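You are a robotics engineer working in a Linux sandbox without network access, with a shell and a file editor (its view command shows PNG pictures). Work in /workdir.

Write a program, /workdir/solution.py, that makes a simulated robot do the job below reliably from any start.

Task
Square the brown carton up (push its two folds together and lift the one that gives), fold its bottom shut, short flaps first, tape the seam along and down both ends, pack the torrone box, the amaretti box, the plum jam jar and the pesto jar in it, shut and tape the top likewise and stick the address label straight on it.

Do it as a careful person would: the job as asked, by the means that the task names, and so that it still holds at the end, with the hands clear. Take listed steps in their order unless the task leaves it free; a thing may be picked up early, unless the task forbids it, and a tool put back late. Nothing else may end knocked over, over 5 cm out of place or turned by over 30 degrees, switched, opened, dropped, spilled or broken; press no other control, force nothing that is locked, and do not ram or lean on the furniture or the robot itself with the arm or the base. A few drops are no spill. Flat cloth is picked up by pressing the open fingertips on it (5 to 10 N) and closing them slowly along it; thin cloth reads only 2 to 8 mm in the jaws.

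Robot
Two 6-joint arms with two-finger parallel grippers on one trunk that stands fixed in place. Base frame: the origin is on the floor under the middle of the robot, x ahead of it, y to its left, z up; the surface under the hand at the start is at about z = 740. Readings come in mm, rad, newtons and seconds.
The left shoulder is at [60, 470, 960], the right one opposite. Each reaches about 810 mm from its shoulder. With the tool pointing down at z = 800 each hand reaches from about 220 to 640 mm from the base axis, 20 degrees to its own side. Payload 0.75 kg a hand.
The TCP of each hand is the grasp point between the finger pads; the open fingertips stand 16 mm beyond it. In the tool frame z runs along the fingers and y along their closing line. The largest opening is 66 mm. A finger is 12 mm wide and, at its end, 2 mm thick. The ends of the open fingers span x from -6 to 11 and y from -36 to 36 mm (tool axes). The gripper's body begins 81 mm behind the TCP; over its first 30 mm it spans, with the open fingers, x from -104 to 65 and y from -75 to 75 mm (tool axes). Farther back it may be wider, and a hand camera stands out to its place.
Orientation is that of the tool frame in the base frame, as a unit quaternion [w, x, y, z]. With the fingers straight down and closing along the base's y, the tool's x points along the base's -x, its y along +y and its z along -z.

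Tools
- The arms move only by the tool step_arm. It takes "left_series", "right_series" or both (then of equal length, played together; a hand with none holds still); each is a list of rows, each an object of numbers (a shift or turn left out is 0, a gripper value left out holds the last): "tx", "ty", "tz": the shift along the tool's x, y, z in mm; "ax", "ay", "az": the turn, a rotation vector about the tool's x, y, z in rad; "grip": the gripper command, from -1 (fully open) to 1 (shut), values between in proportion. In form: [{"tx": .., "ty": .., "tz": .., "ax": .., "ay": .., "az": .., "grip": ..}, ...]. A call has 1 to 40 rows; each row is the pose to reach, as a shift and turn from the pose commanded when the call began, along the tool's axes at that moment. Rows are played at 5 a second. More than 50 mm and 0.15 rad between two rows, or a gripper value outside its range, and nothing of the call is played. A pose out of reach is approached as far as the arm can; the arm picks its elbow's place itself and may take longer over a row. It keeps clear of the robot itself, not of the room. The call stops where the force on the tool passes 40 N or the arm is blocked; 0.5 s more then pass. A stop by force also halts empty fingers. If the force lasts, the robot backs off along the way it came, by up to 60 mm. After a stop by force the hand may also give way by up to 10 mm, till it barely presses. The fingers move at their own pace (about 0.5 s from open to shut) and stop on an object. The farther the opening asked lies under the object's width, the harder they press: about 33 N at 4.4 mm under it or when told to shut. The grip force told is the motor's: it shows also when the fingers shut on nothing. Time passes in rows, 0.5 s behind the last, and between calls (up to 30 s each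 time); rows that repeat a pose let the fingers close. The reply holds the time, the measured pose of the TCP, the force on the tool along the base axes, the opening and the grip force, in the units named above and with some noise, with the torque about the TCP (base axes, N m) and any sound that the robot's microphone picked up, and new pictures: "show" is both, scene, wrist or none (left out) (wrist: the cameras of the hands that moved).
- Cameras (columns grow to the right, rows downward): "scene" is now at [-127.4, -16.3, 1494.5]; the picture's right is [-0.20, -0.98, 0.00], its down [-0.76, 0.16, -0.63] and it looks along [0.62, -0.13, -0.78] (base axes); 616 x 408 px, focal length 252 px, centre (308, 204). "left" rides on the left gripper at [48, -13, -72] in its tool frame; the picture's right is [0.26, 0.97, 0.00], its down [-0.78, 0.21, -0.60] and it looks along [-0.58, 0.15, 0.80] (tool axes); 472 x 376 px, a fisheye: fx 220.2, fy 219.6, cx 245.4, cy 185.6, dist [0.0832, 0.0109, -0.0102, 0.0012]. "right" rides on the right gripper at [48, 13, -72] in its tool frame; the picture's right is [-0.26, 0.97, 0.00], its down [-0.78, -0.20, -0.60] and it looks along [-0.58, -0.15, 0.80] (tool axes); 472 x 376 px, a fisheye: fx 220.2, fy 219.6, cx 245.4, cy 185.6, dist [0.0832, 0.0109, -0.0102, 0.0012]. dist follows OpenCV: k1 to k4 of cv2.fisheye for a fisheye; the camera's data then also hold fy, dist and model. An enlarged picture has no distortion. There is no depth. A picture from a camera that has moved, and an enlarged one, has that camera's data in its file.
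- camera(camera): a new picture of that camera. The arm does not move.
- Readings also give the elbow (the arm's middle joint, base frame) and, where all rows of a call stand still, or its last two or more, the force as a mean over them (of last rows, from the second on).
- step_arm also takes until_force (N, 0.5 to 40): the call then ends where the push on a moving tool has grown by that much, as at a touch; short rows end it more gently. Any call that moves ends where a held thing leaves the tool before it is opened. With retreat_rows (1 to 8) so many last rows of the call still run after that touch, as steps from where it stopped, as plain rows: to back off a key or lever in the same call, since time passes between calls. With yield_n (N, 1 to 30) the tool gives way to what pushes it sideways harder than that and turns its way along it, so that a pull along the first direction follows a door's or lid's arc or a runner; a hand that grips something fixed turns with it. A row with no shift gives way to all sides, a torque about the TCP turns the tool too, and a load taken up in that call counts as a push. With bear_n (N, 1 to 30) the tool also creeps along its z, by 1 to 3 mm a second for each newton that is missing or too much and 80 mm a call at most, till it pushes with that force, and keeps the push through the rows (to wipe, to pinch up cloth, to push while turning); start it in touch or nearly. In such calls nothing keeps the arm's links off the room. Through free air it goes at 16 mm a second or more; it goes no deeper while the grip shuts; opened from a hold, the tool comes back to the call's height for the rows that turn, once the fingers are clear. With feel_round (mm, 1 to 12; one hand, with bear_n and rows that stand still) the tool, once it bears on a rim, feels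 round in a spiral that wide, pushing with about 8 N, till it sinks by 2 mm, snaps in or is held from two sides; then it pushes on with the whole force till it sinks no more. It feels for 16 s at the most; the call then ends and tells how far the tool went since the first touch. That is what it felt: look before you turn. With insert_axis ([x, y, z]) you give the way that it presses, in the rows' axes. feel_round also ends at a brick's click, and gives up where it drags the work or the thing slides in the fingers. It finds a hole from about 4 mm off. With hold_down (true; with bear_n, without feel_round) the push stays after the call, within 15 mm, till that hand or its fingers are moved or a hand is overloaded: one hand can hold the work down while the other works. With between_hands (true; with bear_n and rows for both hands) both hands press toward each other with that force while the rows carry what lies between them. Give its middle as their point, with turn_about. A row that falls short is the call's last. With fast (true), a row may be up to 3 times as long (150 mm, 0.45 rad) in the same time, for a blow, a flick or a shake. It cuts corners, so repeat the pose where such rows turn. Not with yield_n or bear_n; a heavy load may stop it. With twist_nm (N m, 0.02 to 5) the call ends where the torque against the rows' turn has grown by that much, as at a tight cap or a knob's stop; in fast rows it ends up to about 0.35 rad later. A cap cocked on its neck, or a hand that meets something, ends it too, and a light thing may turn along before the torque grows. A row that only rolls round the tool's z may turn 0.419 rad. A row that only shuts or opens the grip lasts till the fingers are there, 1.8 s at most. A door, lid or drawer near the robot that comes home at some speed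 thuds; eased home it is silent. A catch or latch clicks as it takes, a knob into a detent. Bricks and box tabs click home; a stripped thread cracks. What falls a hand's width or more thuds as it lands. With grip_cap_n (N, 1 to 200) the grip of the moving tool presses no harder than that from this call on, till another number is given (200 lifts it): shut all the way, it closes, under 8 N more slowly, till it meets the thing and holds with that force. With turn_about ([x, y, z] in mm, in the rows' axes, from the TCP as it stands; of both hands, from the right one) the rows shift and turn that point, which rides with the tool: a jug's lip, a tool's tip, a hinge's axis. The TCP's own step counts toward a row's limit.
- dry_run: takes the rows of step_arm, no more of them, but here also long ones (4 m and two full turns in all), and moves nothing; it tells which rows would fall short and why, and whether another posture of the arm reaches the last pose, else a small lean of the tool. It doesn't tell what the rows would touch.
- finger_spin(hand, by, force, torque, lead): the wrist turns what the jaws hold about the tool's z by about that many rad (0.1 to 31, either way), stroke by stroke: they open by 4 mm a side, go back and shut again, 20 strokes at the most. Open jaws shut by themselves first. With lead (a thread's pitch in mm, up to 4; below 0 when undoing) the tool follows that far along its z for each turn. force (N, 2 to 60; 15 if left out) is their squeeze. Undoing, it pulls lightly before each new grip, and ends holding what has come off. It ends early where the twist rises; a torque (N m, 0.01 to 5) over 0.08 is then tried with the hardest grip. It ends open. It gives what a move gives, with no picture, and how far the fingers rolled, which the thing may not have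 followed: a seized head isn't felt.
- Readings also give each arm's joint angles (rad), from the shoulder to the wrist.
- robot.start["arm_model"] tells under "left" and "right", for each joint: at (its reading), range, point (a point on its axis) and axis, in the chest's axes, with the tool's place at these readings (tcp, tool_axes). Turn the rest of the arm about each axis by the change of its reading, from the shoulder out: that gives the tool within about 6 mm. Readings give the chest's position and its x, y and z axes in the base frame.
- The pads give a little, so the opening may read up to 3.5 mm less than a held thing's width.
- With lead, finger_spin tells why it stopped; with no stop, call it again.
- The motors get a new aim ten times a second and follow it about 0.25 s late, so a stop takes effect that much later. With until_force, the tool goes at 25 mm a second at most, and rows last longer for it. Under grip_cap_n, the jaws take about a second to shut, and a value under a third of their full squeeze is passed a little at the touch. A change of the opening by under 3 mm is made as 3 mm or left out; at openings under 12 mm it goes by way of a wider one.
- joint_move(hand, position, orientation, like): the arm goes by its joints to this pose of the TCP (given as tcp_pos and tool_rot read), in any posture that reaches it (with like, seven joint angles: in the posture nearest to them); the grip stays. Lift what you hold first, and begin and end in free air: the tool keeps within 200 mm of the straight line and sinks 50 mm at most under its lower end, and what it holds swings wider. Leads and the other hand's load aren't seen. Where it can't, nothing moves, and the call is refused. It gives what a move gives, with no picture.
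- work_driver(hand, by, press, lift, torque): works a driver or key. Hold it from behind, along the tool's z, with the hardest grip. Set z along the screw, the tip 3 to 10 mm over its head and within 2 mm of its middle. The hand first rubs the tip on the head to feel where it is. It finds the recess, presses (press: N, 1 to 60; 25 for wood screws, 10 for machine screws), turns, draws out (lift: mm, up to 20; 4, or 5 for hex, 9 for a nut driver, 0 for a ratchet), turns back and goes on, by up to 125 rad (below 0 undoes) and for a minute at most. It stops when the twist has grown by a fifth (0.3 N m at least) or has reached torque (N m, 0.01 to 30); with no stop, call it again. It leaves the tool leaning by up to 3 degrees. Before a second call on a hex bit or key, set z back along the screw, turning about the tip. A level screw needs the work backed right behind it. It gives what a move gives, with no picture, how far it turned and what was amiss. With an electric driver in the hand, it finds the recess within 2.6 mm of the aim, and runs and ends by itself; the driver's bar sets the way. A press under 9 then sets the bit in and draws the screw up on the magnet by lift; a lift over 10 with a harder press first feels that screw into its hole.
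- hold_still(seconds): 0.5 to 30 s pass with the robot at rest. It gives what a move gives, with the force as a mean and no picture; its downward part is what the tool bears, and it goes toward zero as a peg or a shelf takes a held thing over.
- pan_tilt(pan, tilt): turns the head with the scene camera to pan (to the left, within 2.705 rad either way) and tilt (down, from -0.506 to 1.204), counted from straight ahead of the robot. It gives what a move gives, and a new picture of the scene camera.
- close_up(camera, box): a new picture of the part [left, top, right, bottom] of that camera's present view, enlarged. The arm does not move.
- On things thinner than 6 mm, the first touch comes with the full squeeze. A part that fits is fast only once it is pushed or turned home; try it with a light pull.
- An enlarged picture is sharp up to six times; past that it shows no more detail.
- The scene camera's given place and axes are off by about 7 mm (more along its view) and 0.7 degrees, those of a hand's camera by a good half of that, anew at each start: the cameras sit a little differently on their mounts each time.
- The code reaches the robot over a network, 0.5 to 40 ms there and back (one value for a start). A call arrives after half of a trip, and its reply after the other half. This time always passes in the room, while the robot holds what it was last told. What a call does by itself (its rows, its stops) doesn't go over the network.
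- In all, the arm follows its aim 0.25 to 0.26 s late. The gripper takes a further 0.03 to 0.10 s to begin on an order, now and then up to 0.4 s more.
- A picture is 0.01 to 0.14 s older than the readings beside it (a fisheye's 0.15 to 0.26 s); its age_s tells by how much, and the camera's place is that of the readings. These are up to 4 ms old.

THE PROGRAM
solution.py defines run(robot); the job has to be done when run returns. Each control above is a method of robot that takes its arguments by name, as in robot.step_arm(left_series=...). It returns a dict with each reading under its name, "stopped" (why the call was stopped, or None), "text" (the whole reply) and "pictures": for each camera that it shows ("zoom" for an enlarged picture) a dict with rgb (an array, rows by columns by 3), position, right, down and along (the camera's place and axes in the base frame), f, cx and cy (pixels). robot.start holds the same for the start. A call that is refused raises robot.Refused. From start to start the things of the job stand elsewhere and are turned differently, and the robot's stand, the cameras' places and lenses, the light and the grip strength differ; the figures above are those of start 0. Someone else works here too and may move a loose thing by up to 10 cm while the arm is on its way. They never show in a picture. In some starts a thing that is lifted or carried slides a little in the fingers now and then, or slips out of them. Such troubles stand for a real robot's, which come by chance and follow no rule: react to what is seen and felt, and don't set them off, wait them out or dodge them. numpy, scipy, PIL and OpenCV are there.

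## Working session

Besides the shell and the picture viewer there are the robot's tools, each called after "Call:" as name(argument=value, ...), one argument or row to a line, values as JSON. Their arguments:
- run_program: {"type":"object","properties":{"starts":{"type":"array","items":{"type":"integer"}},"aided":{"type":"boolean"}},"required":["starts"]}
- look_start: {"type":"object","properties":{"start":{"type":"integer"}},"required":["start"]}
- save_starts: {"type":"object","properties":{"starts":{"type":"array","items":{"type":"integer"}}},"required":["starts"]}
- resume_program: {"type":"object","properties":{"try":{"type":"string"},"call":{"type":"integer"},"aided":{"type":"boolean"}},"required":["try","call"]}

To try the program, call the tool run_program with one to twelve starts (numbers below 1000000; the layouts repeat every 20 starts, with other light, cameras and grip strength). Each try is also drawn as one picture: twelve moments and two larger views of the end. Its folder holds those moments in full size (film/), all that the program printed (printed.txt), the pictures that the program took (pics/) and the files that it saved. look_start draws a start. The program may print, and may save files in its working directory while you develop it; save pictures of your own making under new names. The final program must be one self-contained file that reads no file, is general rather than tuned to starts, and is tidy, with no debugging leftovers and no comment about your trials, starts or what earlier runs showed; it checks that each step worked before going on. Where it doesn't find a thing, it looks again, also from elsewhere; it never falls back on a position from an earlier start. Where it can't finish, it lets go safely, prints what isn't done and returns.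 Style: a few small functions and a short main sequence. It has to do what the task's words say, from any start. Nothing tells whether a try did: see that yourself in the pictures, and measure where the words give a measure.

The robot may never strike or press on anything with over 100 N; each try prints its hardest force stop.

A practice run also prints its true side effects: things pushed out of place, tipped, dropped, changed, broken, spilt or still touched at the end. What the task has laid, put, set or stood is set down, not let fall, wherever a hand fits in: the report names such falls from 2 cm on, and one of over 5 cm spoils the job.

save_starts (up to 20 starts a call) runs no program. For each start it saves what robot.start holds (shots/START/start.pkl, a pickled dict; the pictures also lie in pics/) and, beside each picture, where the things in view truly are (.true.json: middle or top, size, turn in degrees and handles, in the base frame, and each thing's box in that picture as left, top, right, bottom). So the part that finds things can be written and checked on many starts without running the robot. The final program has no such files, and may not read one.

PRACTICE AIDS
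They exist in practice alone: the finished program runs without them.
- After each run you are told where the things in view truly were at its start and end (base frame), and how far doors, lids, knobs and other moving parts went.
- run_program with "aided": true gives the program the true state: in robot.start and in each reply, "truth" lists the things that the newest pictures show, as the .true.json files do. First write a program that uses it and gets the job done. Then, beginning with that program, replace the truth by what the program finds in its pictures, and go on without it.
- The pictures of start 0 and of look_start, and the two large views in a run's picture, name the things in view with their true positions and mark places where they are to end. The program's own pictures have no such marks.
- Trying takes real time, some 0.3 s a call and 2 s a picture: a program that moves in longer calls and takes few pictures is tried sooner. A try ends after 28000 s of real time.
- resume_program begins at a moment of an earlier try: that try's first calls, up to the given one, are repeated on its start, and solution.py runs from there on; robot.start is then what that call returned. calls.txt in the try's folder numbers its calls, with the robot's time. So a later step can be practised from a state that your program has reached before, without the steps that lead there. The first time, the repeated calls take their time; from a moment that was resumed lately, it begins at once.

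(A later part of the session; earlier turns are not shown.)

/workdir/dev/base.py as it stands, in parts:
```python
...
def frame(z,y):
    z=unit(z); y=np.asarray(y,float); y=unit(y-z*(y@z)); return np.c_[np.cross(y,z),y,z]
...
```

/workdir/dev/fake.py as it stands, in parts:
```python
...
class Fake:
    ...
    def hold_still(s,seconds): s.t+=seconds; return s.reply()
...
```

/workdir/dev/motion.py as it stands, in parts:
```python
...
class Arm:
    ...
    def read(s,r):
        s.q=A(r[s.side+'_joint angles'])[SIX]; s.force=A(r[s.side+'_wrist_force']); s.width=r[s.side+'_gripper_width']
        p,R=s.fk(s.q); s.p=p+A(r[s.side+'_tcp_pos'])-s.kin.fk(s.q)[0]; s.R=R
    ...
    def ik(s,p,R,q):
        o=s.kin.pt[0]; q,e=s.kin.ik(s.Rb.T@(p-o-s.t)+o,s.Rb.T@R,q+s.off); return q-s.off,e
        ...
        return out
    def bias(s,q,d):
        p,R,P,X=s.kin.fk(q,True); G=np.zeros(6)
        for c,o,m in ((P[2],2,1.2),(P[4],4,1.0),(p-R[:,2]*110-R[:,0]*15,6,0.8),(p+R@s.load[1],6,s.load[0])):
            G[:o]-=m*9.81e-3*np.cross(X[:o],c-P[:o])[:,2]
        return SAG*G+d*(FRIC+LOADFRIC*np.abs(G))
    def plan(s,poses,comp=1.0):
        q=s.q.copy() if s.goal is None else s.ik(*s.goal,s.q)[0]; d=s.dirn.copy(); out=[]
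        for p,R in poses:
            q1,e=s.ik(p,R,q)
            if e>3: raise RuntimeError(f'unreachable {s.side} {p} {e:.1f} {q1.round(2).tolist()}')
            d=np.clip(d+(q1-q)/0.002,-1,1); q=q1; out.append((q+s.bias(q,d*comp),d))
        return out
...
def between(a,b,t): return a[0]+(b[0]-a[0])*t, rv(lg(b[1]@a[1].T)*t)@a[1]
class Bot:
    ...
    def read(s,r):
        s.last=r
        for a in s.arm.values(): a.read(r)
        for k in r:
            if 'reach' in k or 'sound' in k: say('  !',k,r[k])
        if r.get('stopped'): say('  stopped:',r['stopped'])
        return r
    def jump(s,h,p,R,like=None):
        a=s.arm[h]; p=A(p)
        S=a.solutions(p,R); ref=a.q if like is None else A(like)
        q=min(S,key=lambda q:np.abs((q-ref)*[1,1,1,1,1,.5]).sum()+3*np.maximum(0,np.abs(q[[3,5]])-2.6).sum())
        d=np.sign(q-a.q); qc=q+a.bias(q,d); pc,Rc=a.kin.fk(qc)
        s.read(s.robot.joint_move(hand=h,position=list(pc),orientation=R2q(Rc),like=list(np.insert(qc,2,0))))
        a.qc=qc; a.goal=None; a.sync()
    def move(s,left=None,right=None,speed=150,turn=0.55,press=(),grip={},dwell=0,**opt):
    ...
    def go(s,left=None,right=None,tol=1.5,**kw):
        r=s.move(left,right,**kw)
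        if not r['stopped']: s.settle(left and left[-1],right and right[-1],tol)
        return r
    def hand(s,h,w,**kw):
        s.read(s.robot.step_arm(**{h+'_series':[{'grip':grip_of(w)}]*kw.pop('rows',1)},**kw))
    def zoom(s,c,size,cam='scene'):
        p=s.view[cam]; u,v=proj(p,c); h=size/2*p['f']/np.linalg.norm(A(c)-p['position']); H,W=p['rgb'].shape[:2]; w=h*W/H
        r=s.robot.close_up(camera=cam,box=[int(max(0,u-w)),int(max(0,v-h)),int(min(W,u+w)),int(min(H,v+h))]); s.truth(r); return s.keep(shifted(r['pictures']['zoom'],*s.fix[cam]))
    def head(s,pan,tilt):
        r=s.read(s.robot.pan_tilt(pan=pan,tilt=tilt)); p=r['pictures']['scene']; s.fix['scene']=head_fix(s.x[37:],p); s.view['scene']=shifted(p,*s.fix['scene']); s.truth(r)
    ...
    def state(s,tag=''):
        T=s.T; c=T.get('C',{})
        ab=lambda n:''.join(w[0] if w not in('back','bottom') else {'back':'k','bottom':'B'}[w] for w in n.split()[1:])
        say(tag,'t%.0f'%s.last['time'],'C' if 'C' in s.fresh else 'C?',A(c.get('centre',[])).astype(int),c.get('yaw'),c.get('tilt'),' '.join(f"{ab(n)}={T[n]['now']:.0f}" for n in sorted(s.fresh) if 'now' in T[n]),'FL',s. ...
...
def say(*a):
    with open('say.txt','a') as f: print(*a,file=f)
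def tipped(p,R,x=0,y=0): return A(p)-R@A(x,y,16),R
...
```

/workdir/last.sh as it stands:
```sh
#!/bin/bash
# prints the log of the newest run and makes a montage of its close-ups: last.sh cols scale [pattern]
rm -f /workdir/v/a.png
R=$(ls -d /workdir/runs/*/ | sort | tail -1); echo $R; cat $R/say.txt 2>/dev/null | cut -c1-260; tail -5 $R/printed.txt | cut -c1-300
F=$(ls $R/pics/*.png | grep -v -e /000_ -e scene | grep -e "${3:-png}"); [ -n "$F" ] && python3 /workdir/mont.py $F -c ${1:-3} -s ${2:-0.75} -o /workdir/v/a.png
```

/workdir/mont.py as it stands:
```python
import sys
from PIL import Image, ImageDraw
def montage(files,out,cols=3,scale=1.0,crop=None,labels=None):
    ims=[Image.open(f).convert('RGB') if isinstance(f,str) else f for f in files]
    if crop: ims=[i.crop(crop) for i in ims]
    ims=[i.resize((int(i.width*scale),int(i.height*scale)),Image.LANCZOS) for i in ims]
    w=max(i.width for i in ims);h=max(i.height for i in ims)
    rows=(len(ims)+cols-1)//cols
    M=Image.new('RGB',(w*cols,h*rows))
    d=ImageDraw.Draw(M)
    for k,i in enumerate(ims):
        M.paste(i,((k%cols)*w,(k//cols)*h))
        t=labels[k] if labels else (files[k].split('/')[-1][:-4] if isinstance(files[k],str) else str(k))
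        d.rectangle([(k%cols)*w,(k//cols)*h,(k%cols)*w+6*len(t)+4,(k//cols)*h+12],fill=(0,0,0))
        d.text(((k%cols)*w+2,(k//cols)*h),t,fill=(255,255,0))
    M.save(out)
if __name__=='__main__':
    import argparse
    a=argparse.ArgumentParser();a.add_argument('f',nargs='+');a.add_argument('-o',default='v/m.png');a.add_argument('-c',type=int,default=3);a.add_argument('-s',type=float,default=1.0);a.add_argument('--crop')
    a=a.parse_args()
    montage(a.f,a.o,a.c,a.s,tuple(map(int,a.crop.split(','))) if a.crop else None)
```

Call:
resume_program(
  try="030_start14",
  call=59,
  aided=true,
)

```text
start 14: the program ran to its end; ended at 99 s after 23 calls; force stops 0; side effects: gift carton right is still touched; gift carton back is still touched; gift carton left is still touched; picture: runs/032_start14/film.png
truly, at the start (base frame, mm): brown carton middle [395.0, -20.0, 742.0], turned -90.0 degrees; torrone box middle [360.0, 195.0, 755.0], turned -89.0 degrees; brown carton inside top [345.0, -20.0, 823.0], turned -90.0 degrees; amaretti box middle [443.0, 190.0, 758.0], turned -89.0 degrees; plum jam jar middle [271.0, 140.0, 770.0], turned -75.0 degrees; pesto jar middle [370.0, 320.0, 770.0], turned 120.0 degrees; address label middle [555.0, 190.0, 815.0], turned -90.0 degrees; brown carton left bottom flap middle [303.0, 15.0, 748.0], turned to 0.0 degrees (shut 90.0, open 0.0); brown carton front bottom flap middle [299.0, -20.0, 742.0], turned to 0.0 degrees (shut 90.0, open 0.0); brown carton back bottom flap middle [299.0, -180.0, 751.0], turned to 0.0 degrees (shut 90.0, open 0.0); brown carton left wall middle [395.0, 15.0, 748.0], turned to 2.0 degrees (shut 90.0, open 0.0); brown carton back wall middle [395.0, -180.0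, 751.0], turned to 178.0 degrees (shut 90.0, open 0.0); brown carton left top flap middle [487.0, 15.0, 748.0], turned to 0.0 degrees (shut 90.0, open 0.0); brown carton front top flap middle [491.0, -20.0, 742.0], turned to 0.0 degrees (shut 90.0, open 0.0); label feeder middle [581.0, 190.0, 777.0], turned -90.0 degrees; brown carton back top flap middle [491.0, -180.0, 751.0], turned to 0.0 degrees (shut 90.0, open 0.0)
truly, at the end (base frame, mm): brown carton middle [360.0, -52.0, 742.0], turned -91.0 degrees; torrone box middle [280.0, 309.0, 755.0], turned -89.0 degrees; brown carton inside top [311.0, -52.0, 824.0], turned -91.0 degrees; amaretti box middle [477.0, 341.0, 758.0], turned -88.0 degrees; plum jam jar middle [258.0, 401.0, 770.0], turned -77.0 degrees; pesto jar middle [371.0, 419.0, 770.0], turned 120.0 degrees; address label middle [563.0, 197.0, 815.0], turned -101.0 degrees; brown carton left wall middle [361.0, -8.0, 781.0], turned to 26.4 degrees (shut 90.0, open 0.0); brown carton right wall middle [358.0, -240.0, 778.0], turned to 26.4 degrees (shut 90.0, open 0.0); brown carton left top flap middle [453.0, -9.0, 781.0], turned to 0.0 degrees (shut 90.0, open 0.0); brown carton right top flap middle [451.0, -241.0, 777.0], turned to -0.0 degrees (shut 90.0, open 0.0); brown carton back wall middle [359.0, -195.0, 817.0], turned to 153.6 degrees (shut 90.0, open 0.0); brown carton left bottom flap middle [268.0, -7.0, 781.0], turned to 0.0 degrees (shut 90.0, open 0.0); brown carton right bottom flap middle [266.0, -239.0, 777.0], turned to -0.0 degrees (shut 90.0, open 0.0); brown carton back top flap middle [455.0, -196.0, 817.0], turned to 0.0 degrees (shut 90.0, open 0.0); brown carton front top flap middle [456.0, -53.0, 742.0], turned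 to 0.0 degrees (shut 90.0, open 0.0)
truly, parts that move: brown carton left bottom flap turns from 90 (shut) to 0 (open) degrees: 0 at the start, 0 to 0 on the way, 0 at the end; brown carton front bottom flap turns from 90 (shut) to 0 (open) degrees: 0 at the start, 0 to 0 on the way, 0 at the end; brown carton back bottom flap turns from 90 (shut) to 0 (open) degrees: 0 at the start, 0 to 0 on the way, 0 at the end; brown carton left wall turns from 90 (shut) to 0 (open) degrees: 2 at the start, 2 to 26.4 on the way, 26.4 at the end; brown carton back wall turns from 90 (shut) to 0 (open) degrees: 178 at the start, 153.6 to 178 on the way, 153.6 at the end; brown carton left top flap turns from 90 (shut) to 0 (open) degrees: 0 at the start, 0 to 0 on the way, 0 at the end; brown carton front top flap turns from 90 (shut) to 0 (open) degrees: 0 at the start, 0 to 0 on the way, 0 at the end; brown carton back top flap turns from 90 (shut) to 0 (open) degrees: 0 at the start, 0 to 0 on the way, 0 at the end
```

```bash
cd /workdir; ./last.sh 3 0.55 zoom
```

```text
/workdir/runs/032_start14/
down t91 C [361 -54 742] -92.0 0 ktf=0 kw=178 fBf=0 ftf=0 lBf=0 ltf=0 lw=2 rBf=-0 rw=2 FL [-3.  3.  5.] FR [-1.  1. -2.]
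     tips [361.7  64.5 746.7] [ 360.5 -336.9  749.2]
push t93 C [360 -56 742] -91.0 0 kBf=0 ktf=0 kw=178 ftf=0 lBf=0 ltf=0 lw=2 rBf=-0 rw=2 FL [-6. 13.  9.] FR [ -6. -12.   3.]
     tips [368.3  61.9 746.6] [ 366.5 -333.1  748. ]
(-260, 760) t94 C [360 -56 744] -90.0 1 kBf=0 ktf=0 kw=178 ftf=0 lBf=0 ltf=0 lw=2 rBf=-0 rw=2 FL [-4. 12.  8.] FR [  3. -11.  -6.]
     tips [369.3  62.1 746.7] [ 370.9 -331.8  758.8]
(-255, 775) t95 C [360 -54 748] -91.0 3 kBf=0 ktf=0 kw=178 ftf=0 lBf=0 ltf=0 lw=2 rBf=-0 rw=2 FL [-3. 14. 10.] FR [  4. -13.  -6.]
     tips [372.3  64.1 746.6] [ 370.4 -329.4  772.7]
(-245, 795) t97 C [360 -53 742] -91.0 0 kBf=0 ktf=0 kw=162 ftf=0 lBf=0 ltf=0 lw=18 rBf=-0 rw=18 FL [-2. 15. 10.] FR [ -2. -16.  -2.]
     tips [374.6  65.7 746.7] [ 370.9 -321.6  792.6]
(-235, 815) t99 C [360 -52 742] -91.0 0 kBf=0 ktf=0 kw=154 ftf=0 lBf=0 ltf=0 lw=26 rBf=-0 rw=26 FL [-2. 16. 11.] FR [ -2. -16.   0.]
     tips [375.7  66.6 746.5] [ 372.8 -312.3  815.7]
```

View /workdir/v/a.png

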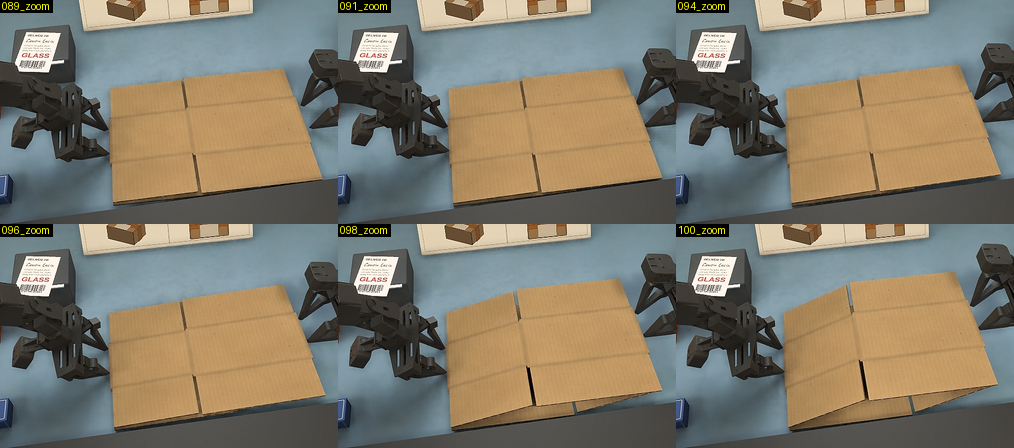

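```bash
cd /workdir; tail -3 runs/032_start14/calls.txt
cat > solution.py <<'EOF'
import sys; sys.path.insert(0,'/workdir/dev')
from motion import *
def run(robot):
    b=Bot(Log(robot)); b.head(-0.15,0.9)
    look=lambda t:(b.zoom((360,-60,820),420),b.state(t),say('     tips',b.L.p+b.L.R@A(8,0,16),b.R.p+b.R.R@A(-2,0,16)))
    RD=frame([0,0,-1],[-1,0,0]); x,y=361,-54
    RL=Rx(-30)@RD; RR=Rx(35)@RD; both=('left','right')
    b.L.goal=tipped((x,y+110,745),RL,8); b.R.goal=tipped((x,y-235,815),RR,-2)
    for a in (b.L,b.R): a.qc,a.dirn=a.plan([a.goal])[0]
    def arc(t,r=156): t=np.radians(t); return tipped((x,y-115+4-r*np.cos(t),743.5+r*np.sin(t)),RR,-2)
    b.move([tipped((x,y+117,746),RL,8)],[arc(t) for t in (35,45,55,65,75)],speed=50,press=both); look(75)
    for wait in (0.5,20):
        b.move(right=[arc(t) for t in (80,90)],speed=50,press=both); b.read(robot.hold_still(seconds=wait)); look(90)
        b.move(right=[arc(t) for t in (75,60,45,30,20)],speed=60,press=both); look('back')
        b.move(right=[arc(t) for t in (30,45,60,75)],speed=60,press=both)
    b.move(right=[arc(t) for t in (80,90)],speed=50,press=both); look(90)
EOF
python3 dev/fake.py 032_start14 81
```

```text
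80 97.0 s close_up
81 98.8 s step_arm
82 98.8 s close_up
fake ok 17 calls 44 s
```

Call:
resume_program(
  try="032_start14",
  call=81,
  aided=true,
)

```text
start 14: the program ran to its end; ended at 145 s after 17 calls; force stops 0; side effects: gift carton right is still touched; gift carton left is still touched; picture: runs/033_start14/film.png
truly, at the start (base frame, mm): brown carton middle [395.0, -20.0, 742.0], turned -90.0 degrees; torrone box middle [360.0, 195.0, 755.0], turned -89.0 degrees; brown carton inside top [345.0, -20.0, 823.0], turned -90.0 degrees; amaretti box middle [443.0, 190.0, 758.0], turned -89.0 degrees; plum jam jar middle [271.0, 140.0, 770.0], turned -75.0 degrees; pesto jar middle [370.0, 320.0, 770.0], turned 120.0 degrees; address label middle [555.0, 190.0, 815.0], turned -90.0 degrees; brown carton left bottom flap middle [303.0, 15.0, 748.0], turned to 0.0 degrees (shut 90.0, open 0.0); brown carton front bottom flap middle [299.0, -20.0, 742.0], turned to 0.0 degrees (shut 90.0, open 0.0); brown carton back bottom flap middle [299.0, -180.0, 751.0], turned to 0.0 degrees (shut 90.0, open 0.0); brown carton left wall middle [395.0, 15.0, 748.0], turned to 2.0 degrees (shut 90.0, open 0.0); brown carton back wall middle [395.0, -180.0, 751.0], turned to 178.0 degrees (shut 90.0, open 0.0); brown carton left top flap middle [487.0, 15.0, 748.0], turned to 0.0 degrees (shut 90.0, open 0.0); brown carton front top flap middle [491.0, -20.0, 742.0], turned to 0.0 degrees (shut 90.0, open 0.0); label feeder middle [581.0, 190.0, 777.0], turned -90.0 degrees; brown carton back top flap middle [491.0, -180.0, 751.0], turned to 0.0 degrees (shut 90.0, open 0.0)
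truly, at the end (base frame, mm): brown carton middle [355.0, -53.0, 744.0], turned -90.0 degrees; torrone box middle [280.0, 309.0, 755.0], turned -89.0 degrees; amaretti box middle [477.0, 341.0, 758.0], turned -88.0 degrees; plum jam jar middle [258.0, 401.0, 770.0], turned -77.0 degrees; pesto jar middle [371.0, 419.0, 770.0], turned 120.0 degrees; address label middle [563.0, 197.0, 815.0], turned -101.0 degrees; brown carton left wall middle [355.0, 65.0, 829.0], turned to 92.1 degrees (shut 90.0, open 0.0); brown carton right wall middle [355.0, -169.0, 824.0], turned to 92.1 degrees (shut 90.0, open 0.0); brown carton left top flap middle [448.0, 65.0, 829.0], turned to 0.0 degrees (shut 90.0, open 0.0); brown carton right top flap middle [448.0, -169.0, 824.0], turned to -0.0 degrees (shut 90.0, open 0.0); brown carton left bottom flap middle [263.0, 65.0, 829.0], turned to 0.0 degrees (shut 90.0, open 0.0); brown carton back wall middle [355.0, -51.0, 908.0], turned to 87.9 degrees (shut 90.0, open 0.0); brown carton right bottom flap middle [263.0, -169.0, 824.0], turned to -0.0 degrees (shut 90.0, open 0.0); brown carton back top flap middle [452.0, -51.0, 908.0], turned to 0.0 degrees (shut 90.0, open 0.0); brown carton front top flap middle [452.0, -53.0, 744.0], turned to 0.0 degrees (shut 90.0, open 0.0); brown carton back bottom flap middle [259.0, -51.0, 908.0], turned to 0.0 degrees (shut 90.0, open 0.0)
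truly, parts that move: brown carton left bottom flap turns from 90 (shut) to 0 (open) degrees: 0 at the start, 0 to 0 on the way, 0 at the end; brown carton front bottom flap turns from 90 (shut) to 0 (open) degrees: 0 at the start, 0 to 0.4 on the way, 0.4 at the end; brown carton back bottom flap turns from 90 (shut) to 0 (open) degrees: 0 at the start, 0 to 0 on the way, 0 at the end; brown carton left wall turns from 90 (shut) to 0 (open) degrees: 2 at the start, 2 to 92.7 on the way, 92.1 at the end; brown carton back wall turns from 90 (shut) to 0 (open) degrees: 178 at the start, 87.3 to 178 on the way, 87.9 at the end; brown carton left top flap turns from 90 (shut) to 0 (open) degrees: 0 at the start, 0 to 0 on the way, 0 at the end; brown carton front top flap turns from 90 (shut) to 0 (open) degrees: 0 at the start, 0 to 0 on the way, 0 at the end; brown carton back top flap turns from 90 (shut) to 0 (open) degrees: 0 at the start, 0 to 0 on the way, 0 at the end
```

```bash
cd /workdir; ./last.sh 3 0.55 zoom
```

```text
/workdir/runs/033_start14/
75 t103 C [357 -52 743] -91.0 1 ktf=0 kw=104 ftf=0 lBf=0 ltf=0 lw=76 rBf=-0 rtf=-0 rw=76 FL [ 6. -1.  0.] FR [-4. -6.  4.]
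     tips [372.3  67.8 746.6] [ 369.3 -207.8  901.4]
90 t106 C [357 -53 743] -91.0 1 ktf=0 kw=88 ftf=0 lBf=0 ltf=0 lw=92 rBf=-0 rtf=-0 rw=92 FL [ 4. -0. -1.] FR [-5. -6.  4.]
     tips [372.4  67.9 746.7] [ 369.4 -166.   907. ]
back t110 C [354 -53 743] -90.0 1 kBf=0 ktf=0 kw=159 fBf=0 ftf=0 lBf=0 ltf=0 lw=21 rBf=-0 FL [3. 2. 0.] FR [ 2. -6.  6.]
     tips [366.5  64.6 746.7] [ 369.4 -318.3  801.4]
90 t136 C [355 -54 744] -90.0 1 ktf=0 kw=87 ftf=0 lBf=0 ltf=0 lw=93 rBf=-0 rtf=-0 rw=93 FL [ 1.  3. -0.] FR [-4. -7.  5.]
     tips [367.6  66.9 746.6] [ 368.4 -166.7  906.9]
back t140 C [355 -52 743] -90.0 1 kBf=0 ktf=0 kw=158 fBf=0 ftf=0 lBf=0 ltf=0 lw=22 rBf=-0 FL [-0.  3.  1.] FR [ 2. -4.  6.]
     tips [365.1  65.2 746.5] [ 368.6 -317.3  801.6]
90 t145 C [355 -53 744] -90.0 1 ktf=0 kw=88 ftf=0 lBf=0 ltf=0 lw=92 rBf=-0 rtf=-0 rw=92 FL [-0.  4. -1.] FR [-6. -8.  5.]
     tips [366.5  66.5 746.7] [ 368.2 -167.9  906.9]
```

View /workdir/v/a.png

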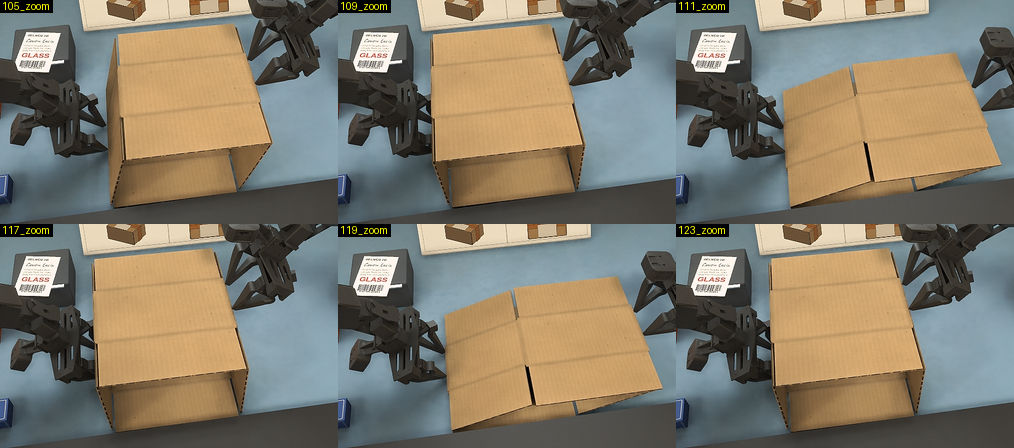

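```bash
cd /workdir; grep -n -i -e hold -e step runs/033_start14/calls.txt | tail -12; cat > solution.py <<'EOF'
import sys; sys.path.insert(0,'/workdir/dev')
from motion import *
def run(robot):
    b=Bot(Log(robot)); b.head(-0.15,0.9)
    look=lambda t:(b.zoom((360,-60,820),420),b.state(t),say('     tips',b.L.p+b.L.R@A(8,0,16),b.R.p+b.R.R@A(-2,0,16)))
    RD=frame([0,0,-1],[-1,0,0]); x,y=361,-54
    RL=Rx(-30)@RD; RR=Rx(35)@RD; both=('left','right')
    def arc(t,r=156): t=np.radians(t); return tipped((x,y-115+4-r*np.cos(t),743.5+r*np.sin(t)),RR,-2)
    b.L.goal=tipped((x,y+117,746),RL,8); b.R.goal=arc(90)
    for a in (b.L,b.R): a.qc,a.dirn=a.plan([a.goal])[0]
    b.move(right=[arc(80,175),arc(60,200),arc(30,210)],speed=60); look('free'); b.read(robot.hold_still(seconds=10)); look('later')
    b.move([tipped((x,y+125,760),RL,8),tipped((x,y+230,900),RL,8)])
    b.move(right=[arc(15,200),arc(15,140)]+[arc(t,140) for t in (30,45,60,75,90)],speed=50); look('no stop')
EOF
python3 dev/fake.py 033_start14 99
```

```text
79:79 97.0 s step_arm
81:81 98.8 s step_arm
83:83 103.2 s step_arm
85:85 104.8 s step_arm
86:86 105.8 s hold_still
88:88 110.2 s step_arm
90:90 113.8 s step_arm
91:91 115.3 s step_arm
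92:92 135.9 s hold_still
94:94 140.3 s step_arm
96:96 143.9 s step_arm
97:97 145.4 s step_armTraceback (most recent call last):
  File "/workdir/dev/fake.py", line 33, in <module>
    run='/workdir/runs/'+sys.argv[1]; n=run.split('start')[-1].split('_')[0]; L=[l for l in readlog(run) if l[2]]; tot=len(open(run+'/calls.txt').read().strip().split('\n')); k=int(sys.argv[2])-tot+len(L)-1; start=L[k][2]
                                                                                                                                                                                                                      ~^^^
IndexError: list index out of range
```

Call:
resume_program(
  try="033_start14",
  call=97,
  aided=true,
)

```text
start 14: the program ran to its end; ended at 170 s after 8 calls; force stops 0; side effects: none; picture: runs/034_start14/film.png
truly, at the start (base frame, mm): brown carton middle [395.0, -20.0, 742.0], turned -90.0 degrees; torrone box middle [360.0, 195.0, 755.0], turned -89.0 degrees; brown carton inside top [345.0, -20.0, 823.0], turned -90.0 degrees; amaretti box middle [443.0, 190.0, 758.0], turned -89.0 degrees; plum jam jar middle [271.0, 140.0, 770.0], turned -75.0 degrees; pesto jar middle [370.0, 320.0, 770.0], turned 120.0 degrees; address label middle [555.0, 190.0, 815.0], turned -90.0 degrees; brown carton left bottom flap middle [303.0, 15.0, 748.0], turned to 0.0 degrees (shut 90.0, open 0.0); brown carton front bottom flap middle [299.0, -20.0, 742.0], turned to 0.0 degrees (shut 90.0, open 0.0); brown carton back bottom flap middle [299.0, -180.0, 751.0], turned to 0.0 degrees (shut 90.0, open 0.0); brown carton left wall middle [395.0, 15.0, 748.0], turned to 2.0 degrees (shut 90.0, open 0.0); brown carton back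 wall middle [395.0, -180.0, 751.0], turned to 178.0 degrees (shut 90.0, open 0.0); brown carton left top flap middle [487.0, 15.0, 748.0], turned to 0.0 degrees (shut 90.0, open 0.0); brown carton front top flap middle [491.0, -20.0, 742.0], turned to 0.0 degrees (shut 90.0, open 0.0); label feeder middle [581.0, 190.0, 777.0], turned -90.0 degrees; brown carton back top flap middle [491.0, -180.0, 751.0], turned to 0.0 degrees (shut 90.0, open 0.0)
truly, at the end (base frame, mm): brown carton middle [357.0, -7.0, 742.0], turned -91.0 degrees; torrone box middle [280.0, 309.0, 755.0], turned -89.0 degrees; brown carton inside top [308.0, -7.0, 823.0], turned -91.0 degrees; amaretti box middle [477.0, 341.0, 758.0], turned -88.0 degrees; plum jam jar middle [258.0, 401.0, 770.0], turned -77.0 degrees; pesto jar middle [371.0, 419.0, 770.0], turned 120.0 degrees; address label middle [563.0, 197.0, 815.0], turned -101.0 degrees; brown carton back wall middle [355.0, -130.0, 849.0], turned to 139.9 degrees (shut 90.0, open 0.0); brown carton right wall middle [354.0, -185.0, 794.0], turned to 40.1 degrees (shut 90.0, open 0.0); brown carton back top flap middle [452.0, -131.0, 849.0], turned to 0.0 degrees (shut 90.0, open 0.0); brown carton back bottom flap middle [259.0, -128.0, 849.0], turned to 0.0 degrees (shut 90.0, open 0.0); brown carton right top flap middle [447.0, -186.0, 794.0], turned to -0.0 degrees (shut 90.0, open 0.0); brown carton right bottom flap middle [262.0, -183.0, 794.0], turned to -0.0 degrees (shut 90.0, open 0.0); brown carton left wall middle [358.0, 48.0, 797.0], turned to 40.1 degrees (shut 90.0, open 0.0); brown carton left bottom flap middle [266.0, 49.0, 797.0], turned to 0.0 degrees (shut 90.0, open 0.0); brown carton left top flap middle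 [451.0, 46.0, 797.0], turned to 0.0 degrees (shut 90.0, open 0.0)
truly, parts that move: brown carton left bottom flap turns from 90 (shut) to 0 (open) degrees: 0 at the start, 0 to 0 on the way, 0 at the end; brown carton front bottom flap turns from 90 (shut) to 0 (open) degrees: 0 at the start, 0 to 0.4 on the way, 0.4 at the end; brown carton back bottom flap turns from 90 (shut) to 0 (open) degrees: 0 at the start, 0 to 0 on the way, 0 at the end; brown carton left wall turns from 90 (shut) to 0 (open) degrees: 2 at the start, 2 to 92.7 on the way, 40.1 at the end; brown carton back wall turns from 90 (shut) to 0 (open) degrees: 178 at the start, 87.3 to 178 on the way, 139.9 at the end; brown carton left top flap turns from 90 (shut) to 0 (open) degrees: 0 at the start, 0 to 0 on the way, 0 at the end; brown carton front top flap turns from 90 (shut) to 0 (open) degrees: 0 at the start, 0 to 0 on the way, 0 at the end; brown carton back top flap turns from 90 (shut) to 0 (open) degrees: 0 at the start, 0 to 0 on the way, 0 at the end
```

```bash
cd /workdir; ./last.sh 3 0.55 zoom
```

```text
/workdir/runs/034_start14/
free t151 C [354 -57 742] -90.0 0 ktf=0 kw=140 fBf=0 lBf=0 ltf=0 lw=40 rBf=-0 rtf=-0 rw=40 FL [-1.  1.  1.] FR [2. 1. 3.]
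     tips [362.6  63.3 747. ] [ 364.9 -343.3  851.2]
later t161 C [354 -57 742] -90.0 0 ktf=0 kw=140 fBf=0 lBf=0 ltf=0 lw=40 rBf=-0 rtf=-0 rw=40 FL [0. 1. 1.] FR [ 0. -0.  3.]
     tips [362.6  62.5 747.6] [ 364.  -344.1  849.5]
no stop t170 C [357  -7 742] -91.0 0 kBf=0 ktf=0 kw=140 lBf=0 ltf=0 lw=40 rBf=-0 rtf=-0 rw=40 FL [ 4. -3. -2.] FR [-4. -4. -0.]
     tips [359.4 175.6 899. ] [ 363.3 -166.9  882.7]
```

View /workdir/v/a.png

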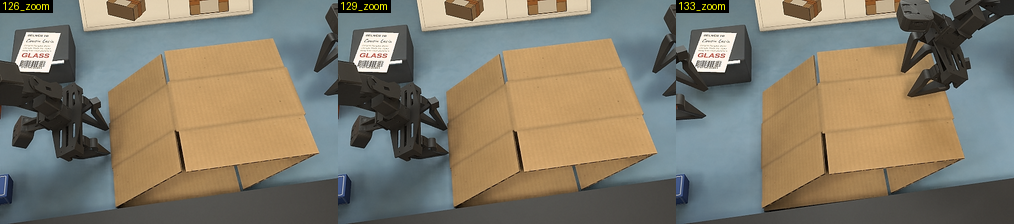

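```bash
cd /workdir; cat > solution.py <<'EOF'
import sys; sys.path.insert(0,'/workdir/dev')
from motion import *
def run(robot):
    b=Bot(Log(robot)); b.head(-0.15,0.9)
    look=lambda t:(b.zoom((360,-20,820),420),b.state(t),say('     tips',b.L.p+b.L.R@A(8,0,16),b.R.p+b.R.R@A(-2,0,16)))
    RD=frame([0,0,-1],[-1,0,0]); x,y=361,-54
    RL=Rx(-30)@RD; RR=Rx(35)@RD; both=('left','right')
    def arc(t,r=156): t=np.radians(t); return tipped((x,y-115+4-r*np.cos(t),743.5+r*np.sin(t)),RR,-2)
    b.L.goal=tipped((x,y+117,746),RL,8); b.R.goal=arc(90)
    for a in (b.L,b.R): a.qc,a.dirn=a.plan([a.goal])[0]
    b.move(right=[arc(90,152)],speed=20,press=both)
    b.move([tipped((x,y+135,760),RL,8),tipped((x,y+330,950),RL,8)]); look('no stop')
    b.move(right=[arc(t,152) for t in (100,110,120)],speed=50,press=both); look(120)
    b.move(right=[arc(t,154) for t in (130,140)],speed=50,press=both); look(140)
    b.move(right=[arc(t,160) for t in (130,120,110)]+[arc(100,190)],speed=50); look('free')
EOF
python3 dev/fake.py 033_start14 97
```

```text
fake ok 10 calls 11 s
```

Call:
resume_program(
  try="033_start14",
  call=97,
  aided=true,
)

```text
start 14: the program ran to its end; ended at 158 s after 10 calls; force stops 0; side effects: none; picture: runs/035_start14/film.png
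truly, at the start (base frame, mm): brown carton middle [395.0, -20.0, 742.0], turned -90.0 degrees; torrone box middle [360.0, 195.0, 755.0], turned -89.0 degrees; brown carton inside top [345.0, -20.0, 823.0], turned -90.0 degrees; amaretti box middle [443.0, 190.0, 758.0], turned -89.0 degrees; plum jam jar middle [271.0, 140.0, 770.0], turned -75.0 degrees; pesto jar middle [370.0, 320.0, 770.0], turned 120.0 degrees; address label middle [555.0, 190.0, 815.0], turned -90.0 degrees; brown carton left bottom flap middle [303.0, 15.0, 748.0], turned to 0.0 degrees (shut 90.0, open 0.0); brown carton front bottom flap middle [299.0, -20.0, 742.0], turned to 0.0 degrees (shut 90.0, open 0.0); brown carton back bottom flap middle [299.0, -180.0, 751.0], turned to 0.0 degrees (shut 90.0, open 0.0); brown carton left wall middle [395.0, 15.0, 748.0], turned to 2.0 degrees (shut 90.0, open 0.0); brown carton back wall middle [395.0, -180.0, 751.0], turned to 178.0 degrees (shut 90.0, open 0.0); brown carton left top flap middle [487.0, 15.0, 748.0], turned to 0.0 degrees (shut 90.0, open 0.0); brown carton front top flap middle [491.0, -20.0, 742.0], turned to 0.0 degrees (shut 90.0, open 0.0); label feeder middle [581.0, 190.0, 777.0], turned -90.0 degrees; brown carton back top flap middle [491.0, -180.0, 751.0], turned to 0.0 degrees (shut 90.0, open 0.0)
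truly, at the end (base frame, mm): brown carton middle [359.0, -25.0, 742.0], turned -90.0 degrees; torrone box middle [280.0, 309.0, 755.0], turned -89.0 degrees; amaretti box middle [477.0, 341.0, 758.0], turned -88.0 degrees; plum jam jar middle [258.0, 401.0, 770.0], turned -77.0 degrees; pesto jar middle [371.0, 419.0, 770.0], turned 120.0 degrees; address label middle [563.0, 197.0, 815.0], turned -101.0 degrees; brown carton back wall middle [359.0, -58.0, 902.0], turned to 102.0 degrees (shut 90.0, open 0.0); brown carton right wall middle [359.0, -158.0, 822.0], turned to 78.0 degrees (shut 90.0, open 0.0); brown carton back top flap middle [456.0, -58.0, 902.0], turned to 0.0 degrees (shut 90.0, open 0.0); brown carton back bottom flap middle [263.0, -57.0, 902.0], turned to 0.0 degrees (shut 90.0, open 0.0); brown carton right top flap middle [451.0, -159.0, 821.0], turned to -0.0 degrees (shut 90.0, open 0.0); brown carton right bottom flap middle [266.0, -158.0, 821.0], turned to -0.0 degrees (shut 90.0, open 0.0); brown carton left wall middle [360.0, 76.0, 822.0], turned to 78.0 degrees (shut 90.0, open 0.0); brown carton front top flap middle [456.0, -25.0, 742.0], turned to 0.0 degrees (shut 90.0, open 0.0); brown carton front bottom flap middle [263.0, -24.0, 742.0], turned to 0.3 degrees (shut 90.0, open 0.0); brown carton left top flap middle [452.0, 75.0, 822.0], turned to 0.0 degrees (shut 90.0, open 0.0)
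truly, parts that move: brown carton left bottom flap turns from 90 (shut) to 0 (open) degrees: 0 at the start, 0 to 0 on the way, 0 at the end; brown carton front bottom flap turns from 90 (shut) to 0 (open) degrees: 0 at the start, 0 to 0.4 on the way, 0.3 at the end; brown carton back bottom flap turns from 90 (shut) to 0 (open) degrees: 0 at the start, 0 to 0 on the way, 0 at the end; brown carton left wall turns from 90 (shut) to 0 (open) degrees: 2 at the start, 2 to 135 on the way, 78 at the end; brown carton back wall turns from 90 (shut) to 0 (open) degrees: 178 at the start, 45 to 178 on the way, 102 at the end; brown carton left top flap turns from 90 (shut) to 0 (open) degrees: 0 at the start, 0 to 0 on the way, 0 at the end; brown carton front top flap turns from 90 (shut) to 0 (open) degrees: 0 at the start, 0 to 0 on the way, 0 at the end; brown carton back top flap turns from 90 (shut) to 0 (open) degrees: 0 at the start, 0 to 0 on the way, 0 at the end
```

```bash
cd /workdir; ./last.sh 4 0.55 zoom
```

```text
/workdir/runs/035_start14/
no stop t150 C [356 -53 742] -90.0 0 kBf=0 ktf=0 kw=86 fBf=0 lBf=0 ltf=0 lw=94 rBf=-0 rtf=-0 rw=94 FL [-0.  0. -3.] FR [-3. -3. 13.]
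     tips [360.1 275.5 949.2] [ 368.2 -160.6  906.5]
120 t152 C [357 -51 742] -90.0 0 kBf=0 ktf=0 kw=58 fBf=0 lBf=0 ltf=0 lw=122 rBf=-0 rtf=-0 rw=122 FL [-1. -0. -3.] FR [-4. -6.  2.]
     tips [359.8 275.8 949.7] [368.2 -87.3 877.9]
140 t154 C [360 -33 742] -91.0 0 kBf=0 ktf=0 kw=45 fBf=0 ltf=0 lw=135 rBf=-0 rtf=-0 rw=135 FL [ 0. -1. -4.] FR [-5. -9. 11.]
     tips [360.2 275.8 950.2] [371.8 -42.4 856.7]
free t158 C [359 -25 742] -90.0 0 kBf=0 ktf=0 kw=102 fBf=0 lBf=0 ltf=0 lw=78 rBf=-0 rtf=-0 rw=78 FL [ 0. -1. -2.] FR [ 1.  0. -3.]
     tips [360.9 275.7 951.1] [ 362.7 -129.2  930.6]
```

View /workdir/v/a.png

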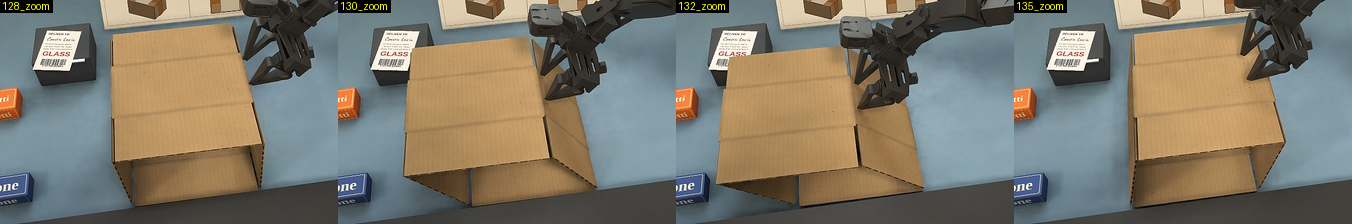

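```bash
cd /workdir; tail -3 runs/035_start14/calls.txt
cat > solution.py <<'EOF'
import sys; sys.path.insert(0,'/workdir/dev')
from motion import *
def run(robot):
    b=Bot(Log(robot)); b.head(-0.1,0.85)
    look=lambda t:(b.zoom((360,-40,860),520),b.state(t),say('     tips',b.L.p+b.L.R@A(3,0,16),b.R.p+b.R.R@A(3,0,16)))
    both=('left','right'); c=A(359,-47,850)
    RL=frame([0,-1,0],[0,0,1]); RR=frame([0,1,0],[0,0,-1]); say(RL[:,0],RR[:,0])
    def grip(c,d,a=0): return [tipped(c+[0,d,0],Ry(a)@RL,3)],[tipped(c-[0,d,0],Ry(a)@RR,3)]
    def path(*g): return [x[0][0] for x in g],[x[1][0] for x in g]
    b.move(right=[(b.R.p+[0,-150,30],b.R.R)])
    l,r=grip(c+[0,0,80],170); b.jump('left',*l[0]); b.jump('right',*r[0]); b.hand('left',66); b.hand('right',66)
    b.go(*grip(c,150)); look('ready'); say(b.L.q,b.R.q)
    b.move(*grip(c,108),speed=40,press=both); look('squeezed')
    e=A(385,-47,740+137+3)
    b.move(*path(grip(c+[0,0,80],108),grip(c+[10,0,90],108,45),grip(e+[0,0,40],108,90)),speed=80,press=both); look('turned'); say(b.L.q,b.R.q)
    b.move(*grip(e-[0,0,5],108,90),speed=30,press=both); look('down')
    b.move(*grip(e-[0,0,3],170,90),speed=60); look('free')
EOF
python3 dev/fake.py 035_start14 106; cat /tmp/fake_start14/say.txt
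```

```text
105 154.1 s close_up
106 157.5 s step_arm
107 157.5 s close_up
[ 1.  0. -0.] [ 1. -0.  0.]
ready t11 C [359 -25 742] -90.0 0 kBf=0 ktf=0 kw=102 fBf=0 ftf=0 lBf=0 ltf=0 lw=78 rBf=-0 rtf=-0 rw=78 FL [0. 0. 0.] FR [0. 0. 0.]
     tips [359.1 101.9 853. ] [ 359.1 -196.2  852.2]
[0.5 0.7 2.1 2.  1.4 1.8] [0.2 0.7 2.2 1.8 1.6 1.8]
squeezed t13 C [359 -25 742] -90.0 0 kBf=0 ktf=0 kw=102 fBf=0 ftf=0 lBf=0 ltf=0 lw=78 rBf=-0 rtf=-0 rw=78 FL [0. 0. 0.] FR [0. 0. 0.]
     tips [358.4  60.4 847.3] [ 358.3 -154.5  846.9]Traceback (most recent call last):
  File "/workdir/dev/fake.py", line 40, in <module>
    F=Fake(start,n,list(T.values())); runpy.run_path('/workdir/solution.py')['run'](F); print('fake ok',F.n,'calls %.0f s'%F.t)
                                      ~~~~~~~~~~~~~~~~~~~~~~~~~~~~~~~~~~~~~~~~~~~~~^^^
  File "/workdir/solution.py", line 15, in run
    b.move(*path(grip(c+[0,0,80],108),grip(c+[10,0,90],108,45),grip(e+[0,0,40],108,90)),speed=80,press=both); look('turned'); say(b.L.q,b.R.q)
    ~~~~~~^^^^^^^^^^^^^^^^^^^^^^^^^^^^^^^^^^^^^^^^^^^^^^^^^^^^^^^^^^^^^^^^^^^^^^^^^^^^^^^^^^^^^^^^^^^^^^^^^^
  File "/workdir/dev/motion.py", line 81, in move
    plans={h:s.arm[h].plan(P[h]) for h in P}; N=len(next(iter(P.values())))
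             ~~~~~~~~~~~~~^^^^^^
  File "/workdir/dev/motion.py", line 37, in plan
    if e>3: raise RuntimeError(f'unreachable {s.side} {p} {e:.1f} {q1.round(2).tolist()}')
            ^^^^^^^^^^^^^^^^^^^^^^^^^^^^^^^^^^^^^^^^^^^^^^^^^^^^^^^^^^^^^^^^^^^^^^^^^^^^^^
RuntimeError: unreachable left [373.7  77.  935. ] 17.7 [0.56, 0.54, 2.03, 2.06, 1.26, 3.04]
```

```bash
cd /workdir; python3 - <<'EOF'
s=open('dev/motion.py').read()
s=s.replace("def jump(s,h,p,R,like=None):","def jump(s,h,p,R,like=None,then=()):")
s=s.replace("q=min(S,key=lambda q:np.abs((q-ref)*[1,1,1,1,1,.5]).sum()+3*np.maximum(0,np.abs(q[[3,5]])-2.6).sum())","q=min(S,key=lambda q:np.abs((q-ref)*[1,1,1,1,1,.5]).sum()+a.strain(q,[(p,R),*then]))")
s=s.replace("    def bias(s,q,d):","""    def strain(s,q,path):
        worst=0
        for u,v in zip(path,path[1:]+path[-1:]):
            for t in np.linspace(0,1,2+int(np.linalg.norm(u[0]-v[0])/40+np.linalg.norm(lg(v[1]@u[1].T))/.2)):
                q,e=s.ik(*between(u,v,t),q)
                if e>1: return 1000
                worst=max(worst,30*np.maximum(0,.3-np.minimum(q-s.rng[:,0],s.rng[:,1]-q)).sum()+20*max(0,.3-abs(q[4])))
        return worst
    def bias(s,q,d):""")
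open('dev/motion.py','w').write(s)
s=open('solution.py').read()
s=s.replace("b.jump('left',*l[0]); b.jump('right',*r[0]);","L,R=path(grip(c,150),grip(c+[0,0,80],108,90)); b.jump('left',*l[0],then=L); b.jump('right',*r[0],then=R);")
open('solution.py','w').write(s)
EOF
python3 dev/fake.py 035_start14 106; cat /tmp/fake_start14/say.txt | grep '^\['
```

```text
[ 1.  0. -0.] [ 1. -0.  0.]Traceback (most recent call last):
  File "/workdir/dev/fake.py", line 40, in <module>
    F=Fake(start,n,list(T.values())); runpy.run_path('/workdir/solution.py')['run'](F); print('fake ok',F.n,'calls %.0f s'%F.t)
                                      ~~~~~~~~~~~~~~~~~~~~~~~~~~~~~~~~~~~~~~~~~~~~~^^^
  File "/workdir/solution.py", line 11, in run
    l,r=grip(c+[0,0,80],170); L,R=path(grip(c,150),grip(c+[0,0,80],108,90)); b.jump('left',*l[0],then=L); b.jump('right',*r[0],then=R); b.hand('left',66); b.hand('right',66)
                                                                             ~~~~~~^^^^^^^^^^^^^^^^^^^^^
  File "/workdir/dev/motion.py", line 77, in jump
    q=min(S,key=lambda q:np.abs((q-ref)*[1,1,1,1,1,.5]).sum()+a.strain(q,[(p,R),*then]))
  File "/workdir/dev/motion.py", line 77, in <lambda>
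    q=min(S,key=lambda q:np.abs((q-ref)*[1,1,1,1,1,.5]).sum()+a.strain(q,[(p,R),*then]))
                                                              ~~~~~~~~^^^^^^^^^^^^^^^^^
  File "/workdir/dev/motion.py", line 34, in strain
    worst=max(worst,30*np.maximum(0,.3-np.minimum(q-s.rng[:,0],s.rng[:,1]-q)).sum()+20*max(0,.3-abs(q[4])))
                                                    ^^^^^
AttributeError: 'Arm' object has no attribute 'rng'
```

```bash
cd /workdir; sed -i 's/q-s.rng\[:,0\],s.rng\[:,1\]-q/q-s.kin.rng[:,0],s.kin.rng[:,1]-q/' dev/motion.py; python3 dev/fake.py 035_start14 106; cat /tmp/fake_start14/say.txt | grep '^\['
```

```text
fake ok 19 calls 21 s
[ 1.  0. -0.] [ 1. -0.  0.]
[ 0.5  0.7  2.1 -1.1 -1.5 -1.3] [ 0.2  0.7  2.2 -1.4 -1.5 -1.4]
[ 0.5  0.6  2.  -1.1 -1.3  0.5] [ 0.3  0.5  2.1 -1.3 -1.4  0.5]
```

Call:
resume_program(
  try="035_start14",
  call=106,
  aided=true,
)

```text
start 14: the program ran to its end; ended at 182 s after 17 calls; force stops 0; side effects: none; picture: runs/036_start14/film.png
truly, at the start (base frame, mm): brown carton middle [395.0, -20.0, 742.0], turned -90.0 degrees; torrone box middle [360.0, 195.0, 755.0], turned -89.0 degrees; brown carton inside top [345.0, -20.0, 823.0], turned -90.0 degrees; amaretti box middle [443.0, 190.0, 758.0], turned -89.0 degrees; plum jam jar middle [271.0, 140.0, 770.0], turned -75.0 degrees; pesto jar middle [370.0, 320.0, 770.0], turned 120.0 degrees; address label middle [555.0, 190.0, 815.0], turned -90.0 degrees; brown carton left bottom flap middle [303.0, 15.0, 748.0], turned to 0.0 degrees (shut 90.0, open 0.0); brown carton front bottom flap middle [299.0, -20.0, 742.0], turned to 0.0 degrees (shut 90.0, open 0.0); brown carton back bottom flap middle [299.0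, -180.0, 751.0], turned to 0.0 degrees (shut 90.0, open 0.0); brown carton left wall middle [395.0, 15.0, 748.0], turned to 2.0 degrees (shut 90.0, open 0.0); brown carton back wall middle [395.0, -180.0, 751.0], turned to 178.0 degrees (shut 90.0, open 0.0); brown carton left top flap middle [487.0, 15.0, 748.0], turned to 0.0 degrees (shut 90.0, open 0.0); brown carton front top flap middle [491.0, -20.0, 742.0], turned to 0.0 degrees (shut 90.0, open 0.0); label feeder middle [581.0, 190.0, 777.0], turned -90.0 degrees; brown carton back top flap middle [491.0, -180.0, 751.0], turned to 0.0 degrees (shut 90.0, open 0.0)
truly, at the end (base frame, mm): brown carton middle [287.0, -46.0, 876.0], turned -90.0 degrees; torrone box middle [280.0, 309.0, 755.0], turned -89.0 degrees; brown carton inside top [369.0, -47.0, 926.0], turned -90.0 degrees; amaretti box middle [477.0, 341.0, 758.0], turned -88.0 degrees; plum jam jar middle [258.0, 401.0, 770.0], turned -77.0 degrees; pesto jar middle [371.0, 419.0, 770.0], turned 120.0 degrees; address label middle [563.0, 197.0, 815.0], turned -101.0 degrees; brown carton left wall middle [370.0, 69.0, 876.0], turned to 88.8 degrees (shut 90.0, open 0.0); brown carton right wall middle [368.0, -165.0, 876.0], turned to 88.8 degrees (shut 90.0, open 0.0); brown carton left bottom flap middle [370.0, 69.0, 969.0], turned to 0.0 degrees (shut 90.0, open 0.0); brown carton right bottom flap middle [368.0, -165.0, 969.0], turned to -0.0 degrees (shut 90.0, open 0.0); brown carton left top flap middle [370.0, 69.0, 784.0], turned to 0.0 degrees (shut 90.0, open 0.0); brown carton right top flap middle [368.0, -165.0, 784.0], turned to -0.0 degrees (shut 90.0, open 0.0); brown carton back wall middle [450.0, -51.0, 876.0], turned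 to 91.2 degrees (shut 90.0, open 0.0); brown carton back bottom flap middle [450.0, -51.0, 973.0], turned to 0.0 degrees (shut 90.0, open 0.0); brown carton back top flap middle [450.0, -51.0, 780.0], turned to 0.1 degrees (shut 90.0, open 0.0)
truly, parts that move: brown carton left bottom flap turns from 90 (shut) to 0 (open) degrees: 0 at the start, 0 to 0 on the way, 0 at the end; brown carton front bottom flap turns from 90 (shut) to 0 (open) degrees: 0 at the start, 0 to 0.4 on the way, 0.3 at the end; brown carton back bottom flap turns from 90 (shut) to 0 (open) degrees: 0 at the start, 0 to 0 on the way, 0 at the end; brown carton left wall turns from 90 (shut) to 0 (open) degrees: 2 at the start, 2 to 135 on the way, 88.8 at the end; brown carton back wall turns from 90 (shut) to 0 (open) degrees: 178 at the start, 45 to 178 on the way, 91.2 at the end; brown carton left top flap turns from 90 (shut) to 0 (open) degrees: 0 at the start, 0 to 0 on the way, 0 at the end; brown carton front top flap turns from 90 (shut) to 0 (open) degrees: 0 at the start, 0 to 0 on the way, 0 at the end; brown carton back top flap turns from 90 (shut) to 0 (open) degrees: 0 at the start, 0 to 0.1 on the way, 0.1 at the end
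```

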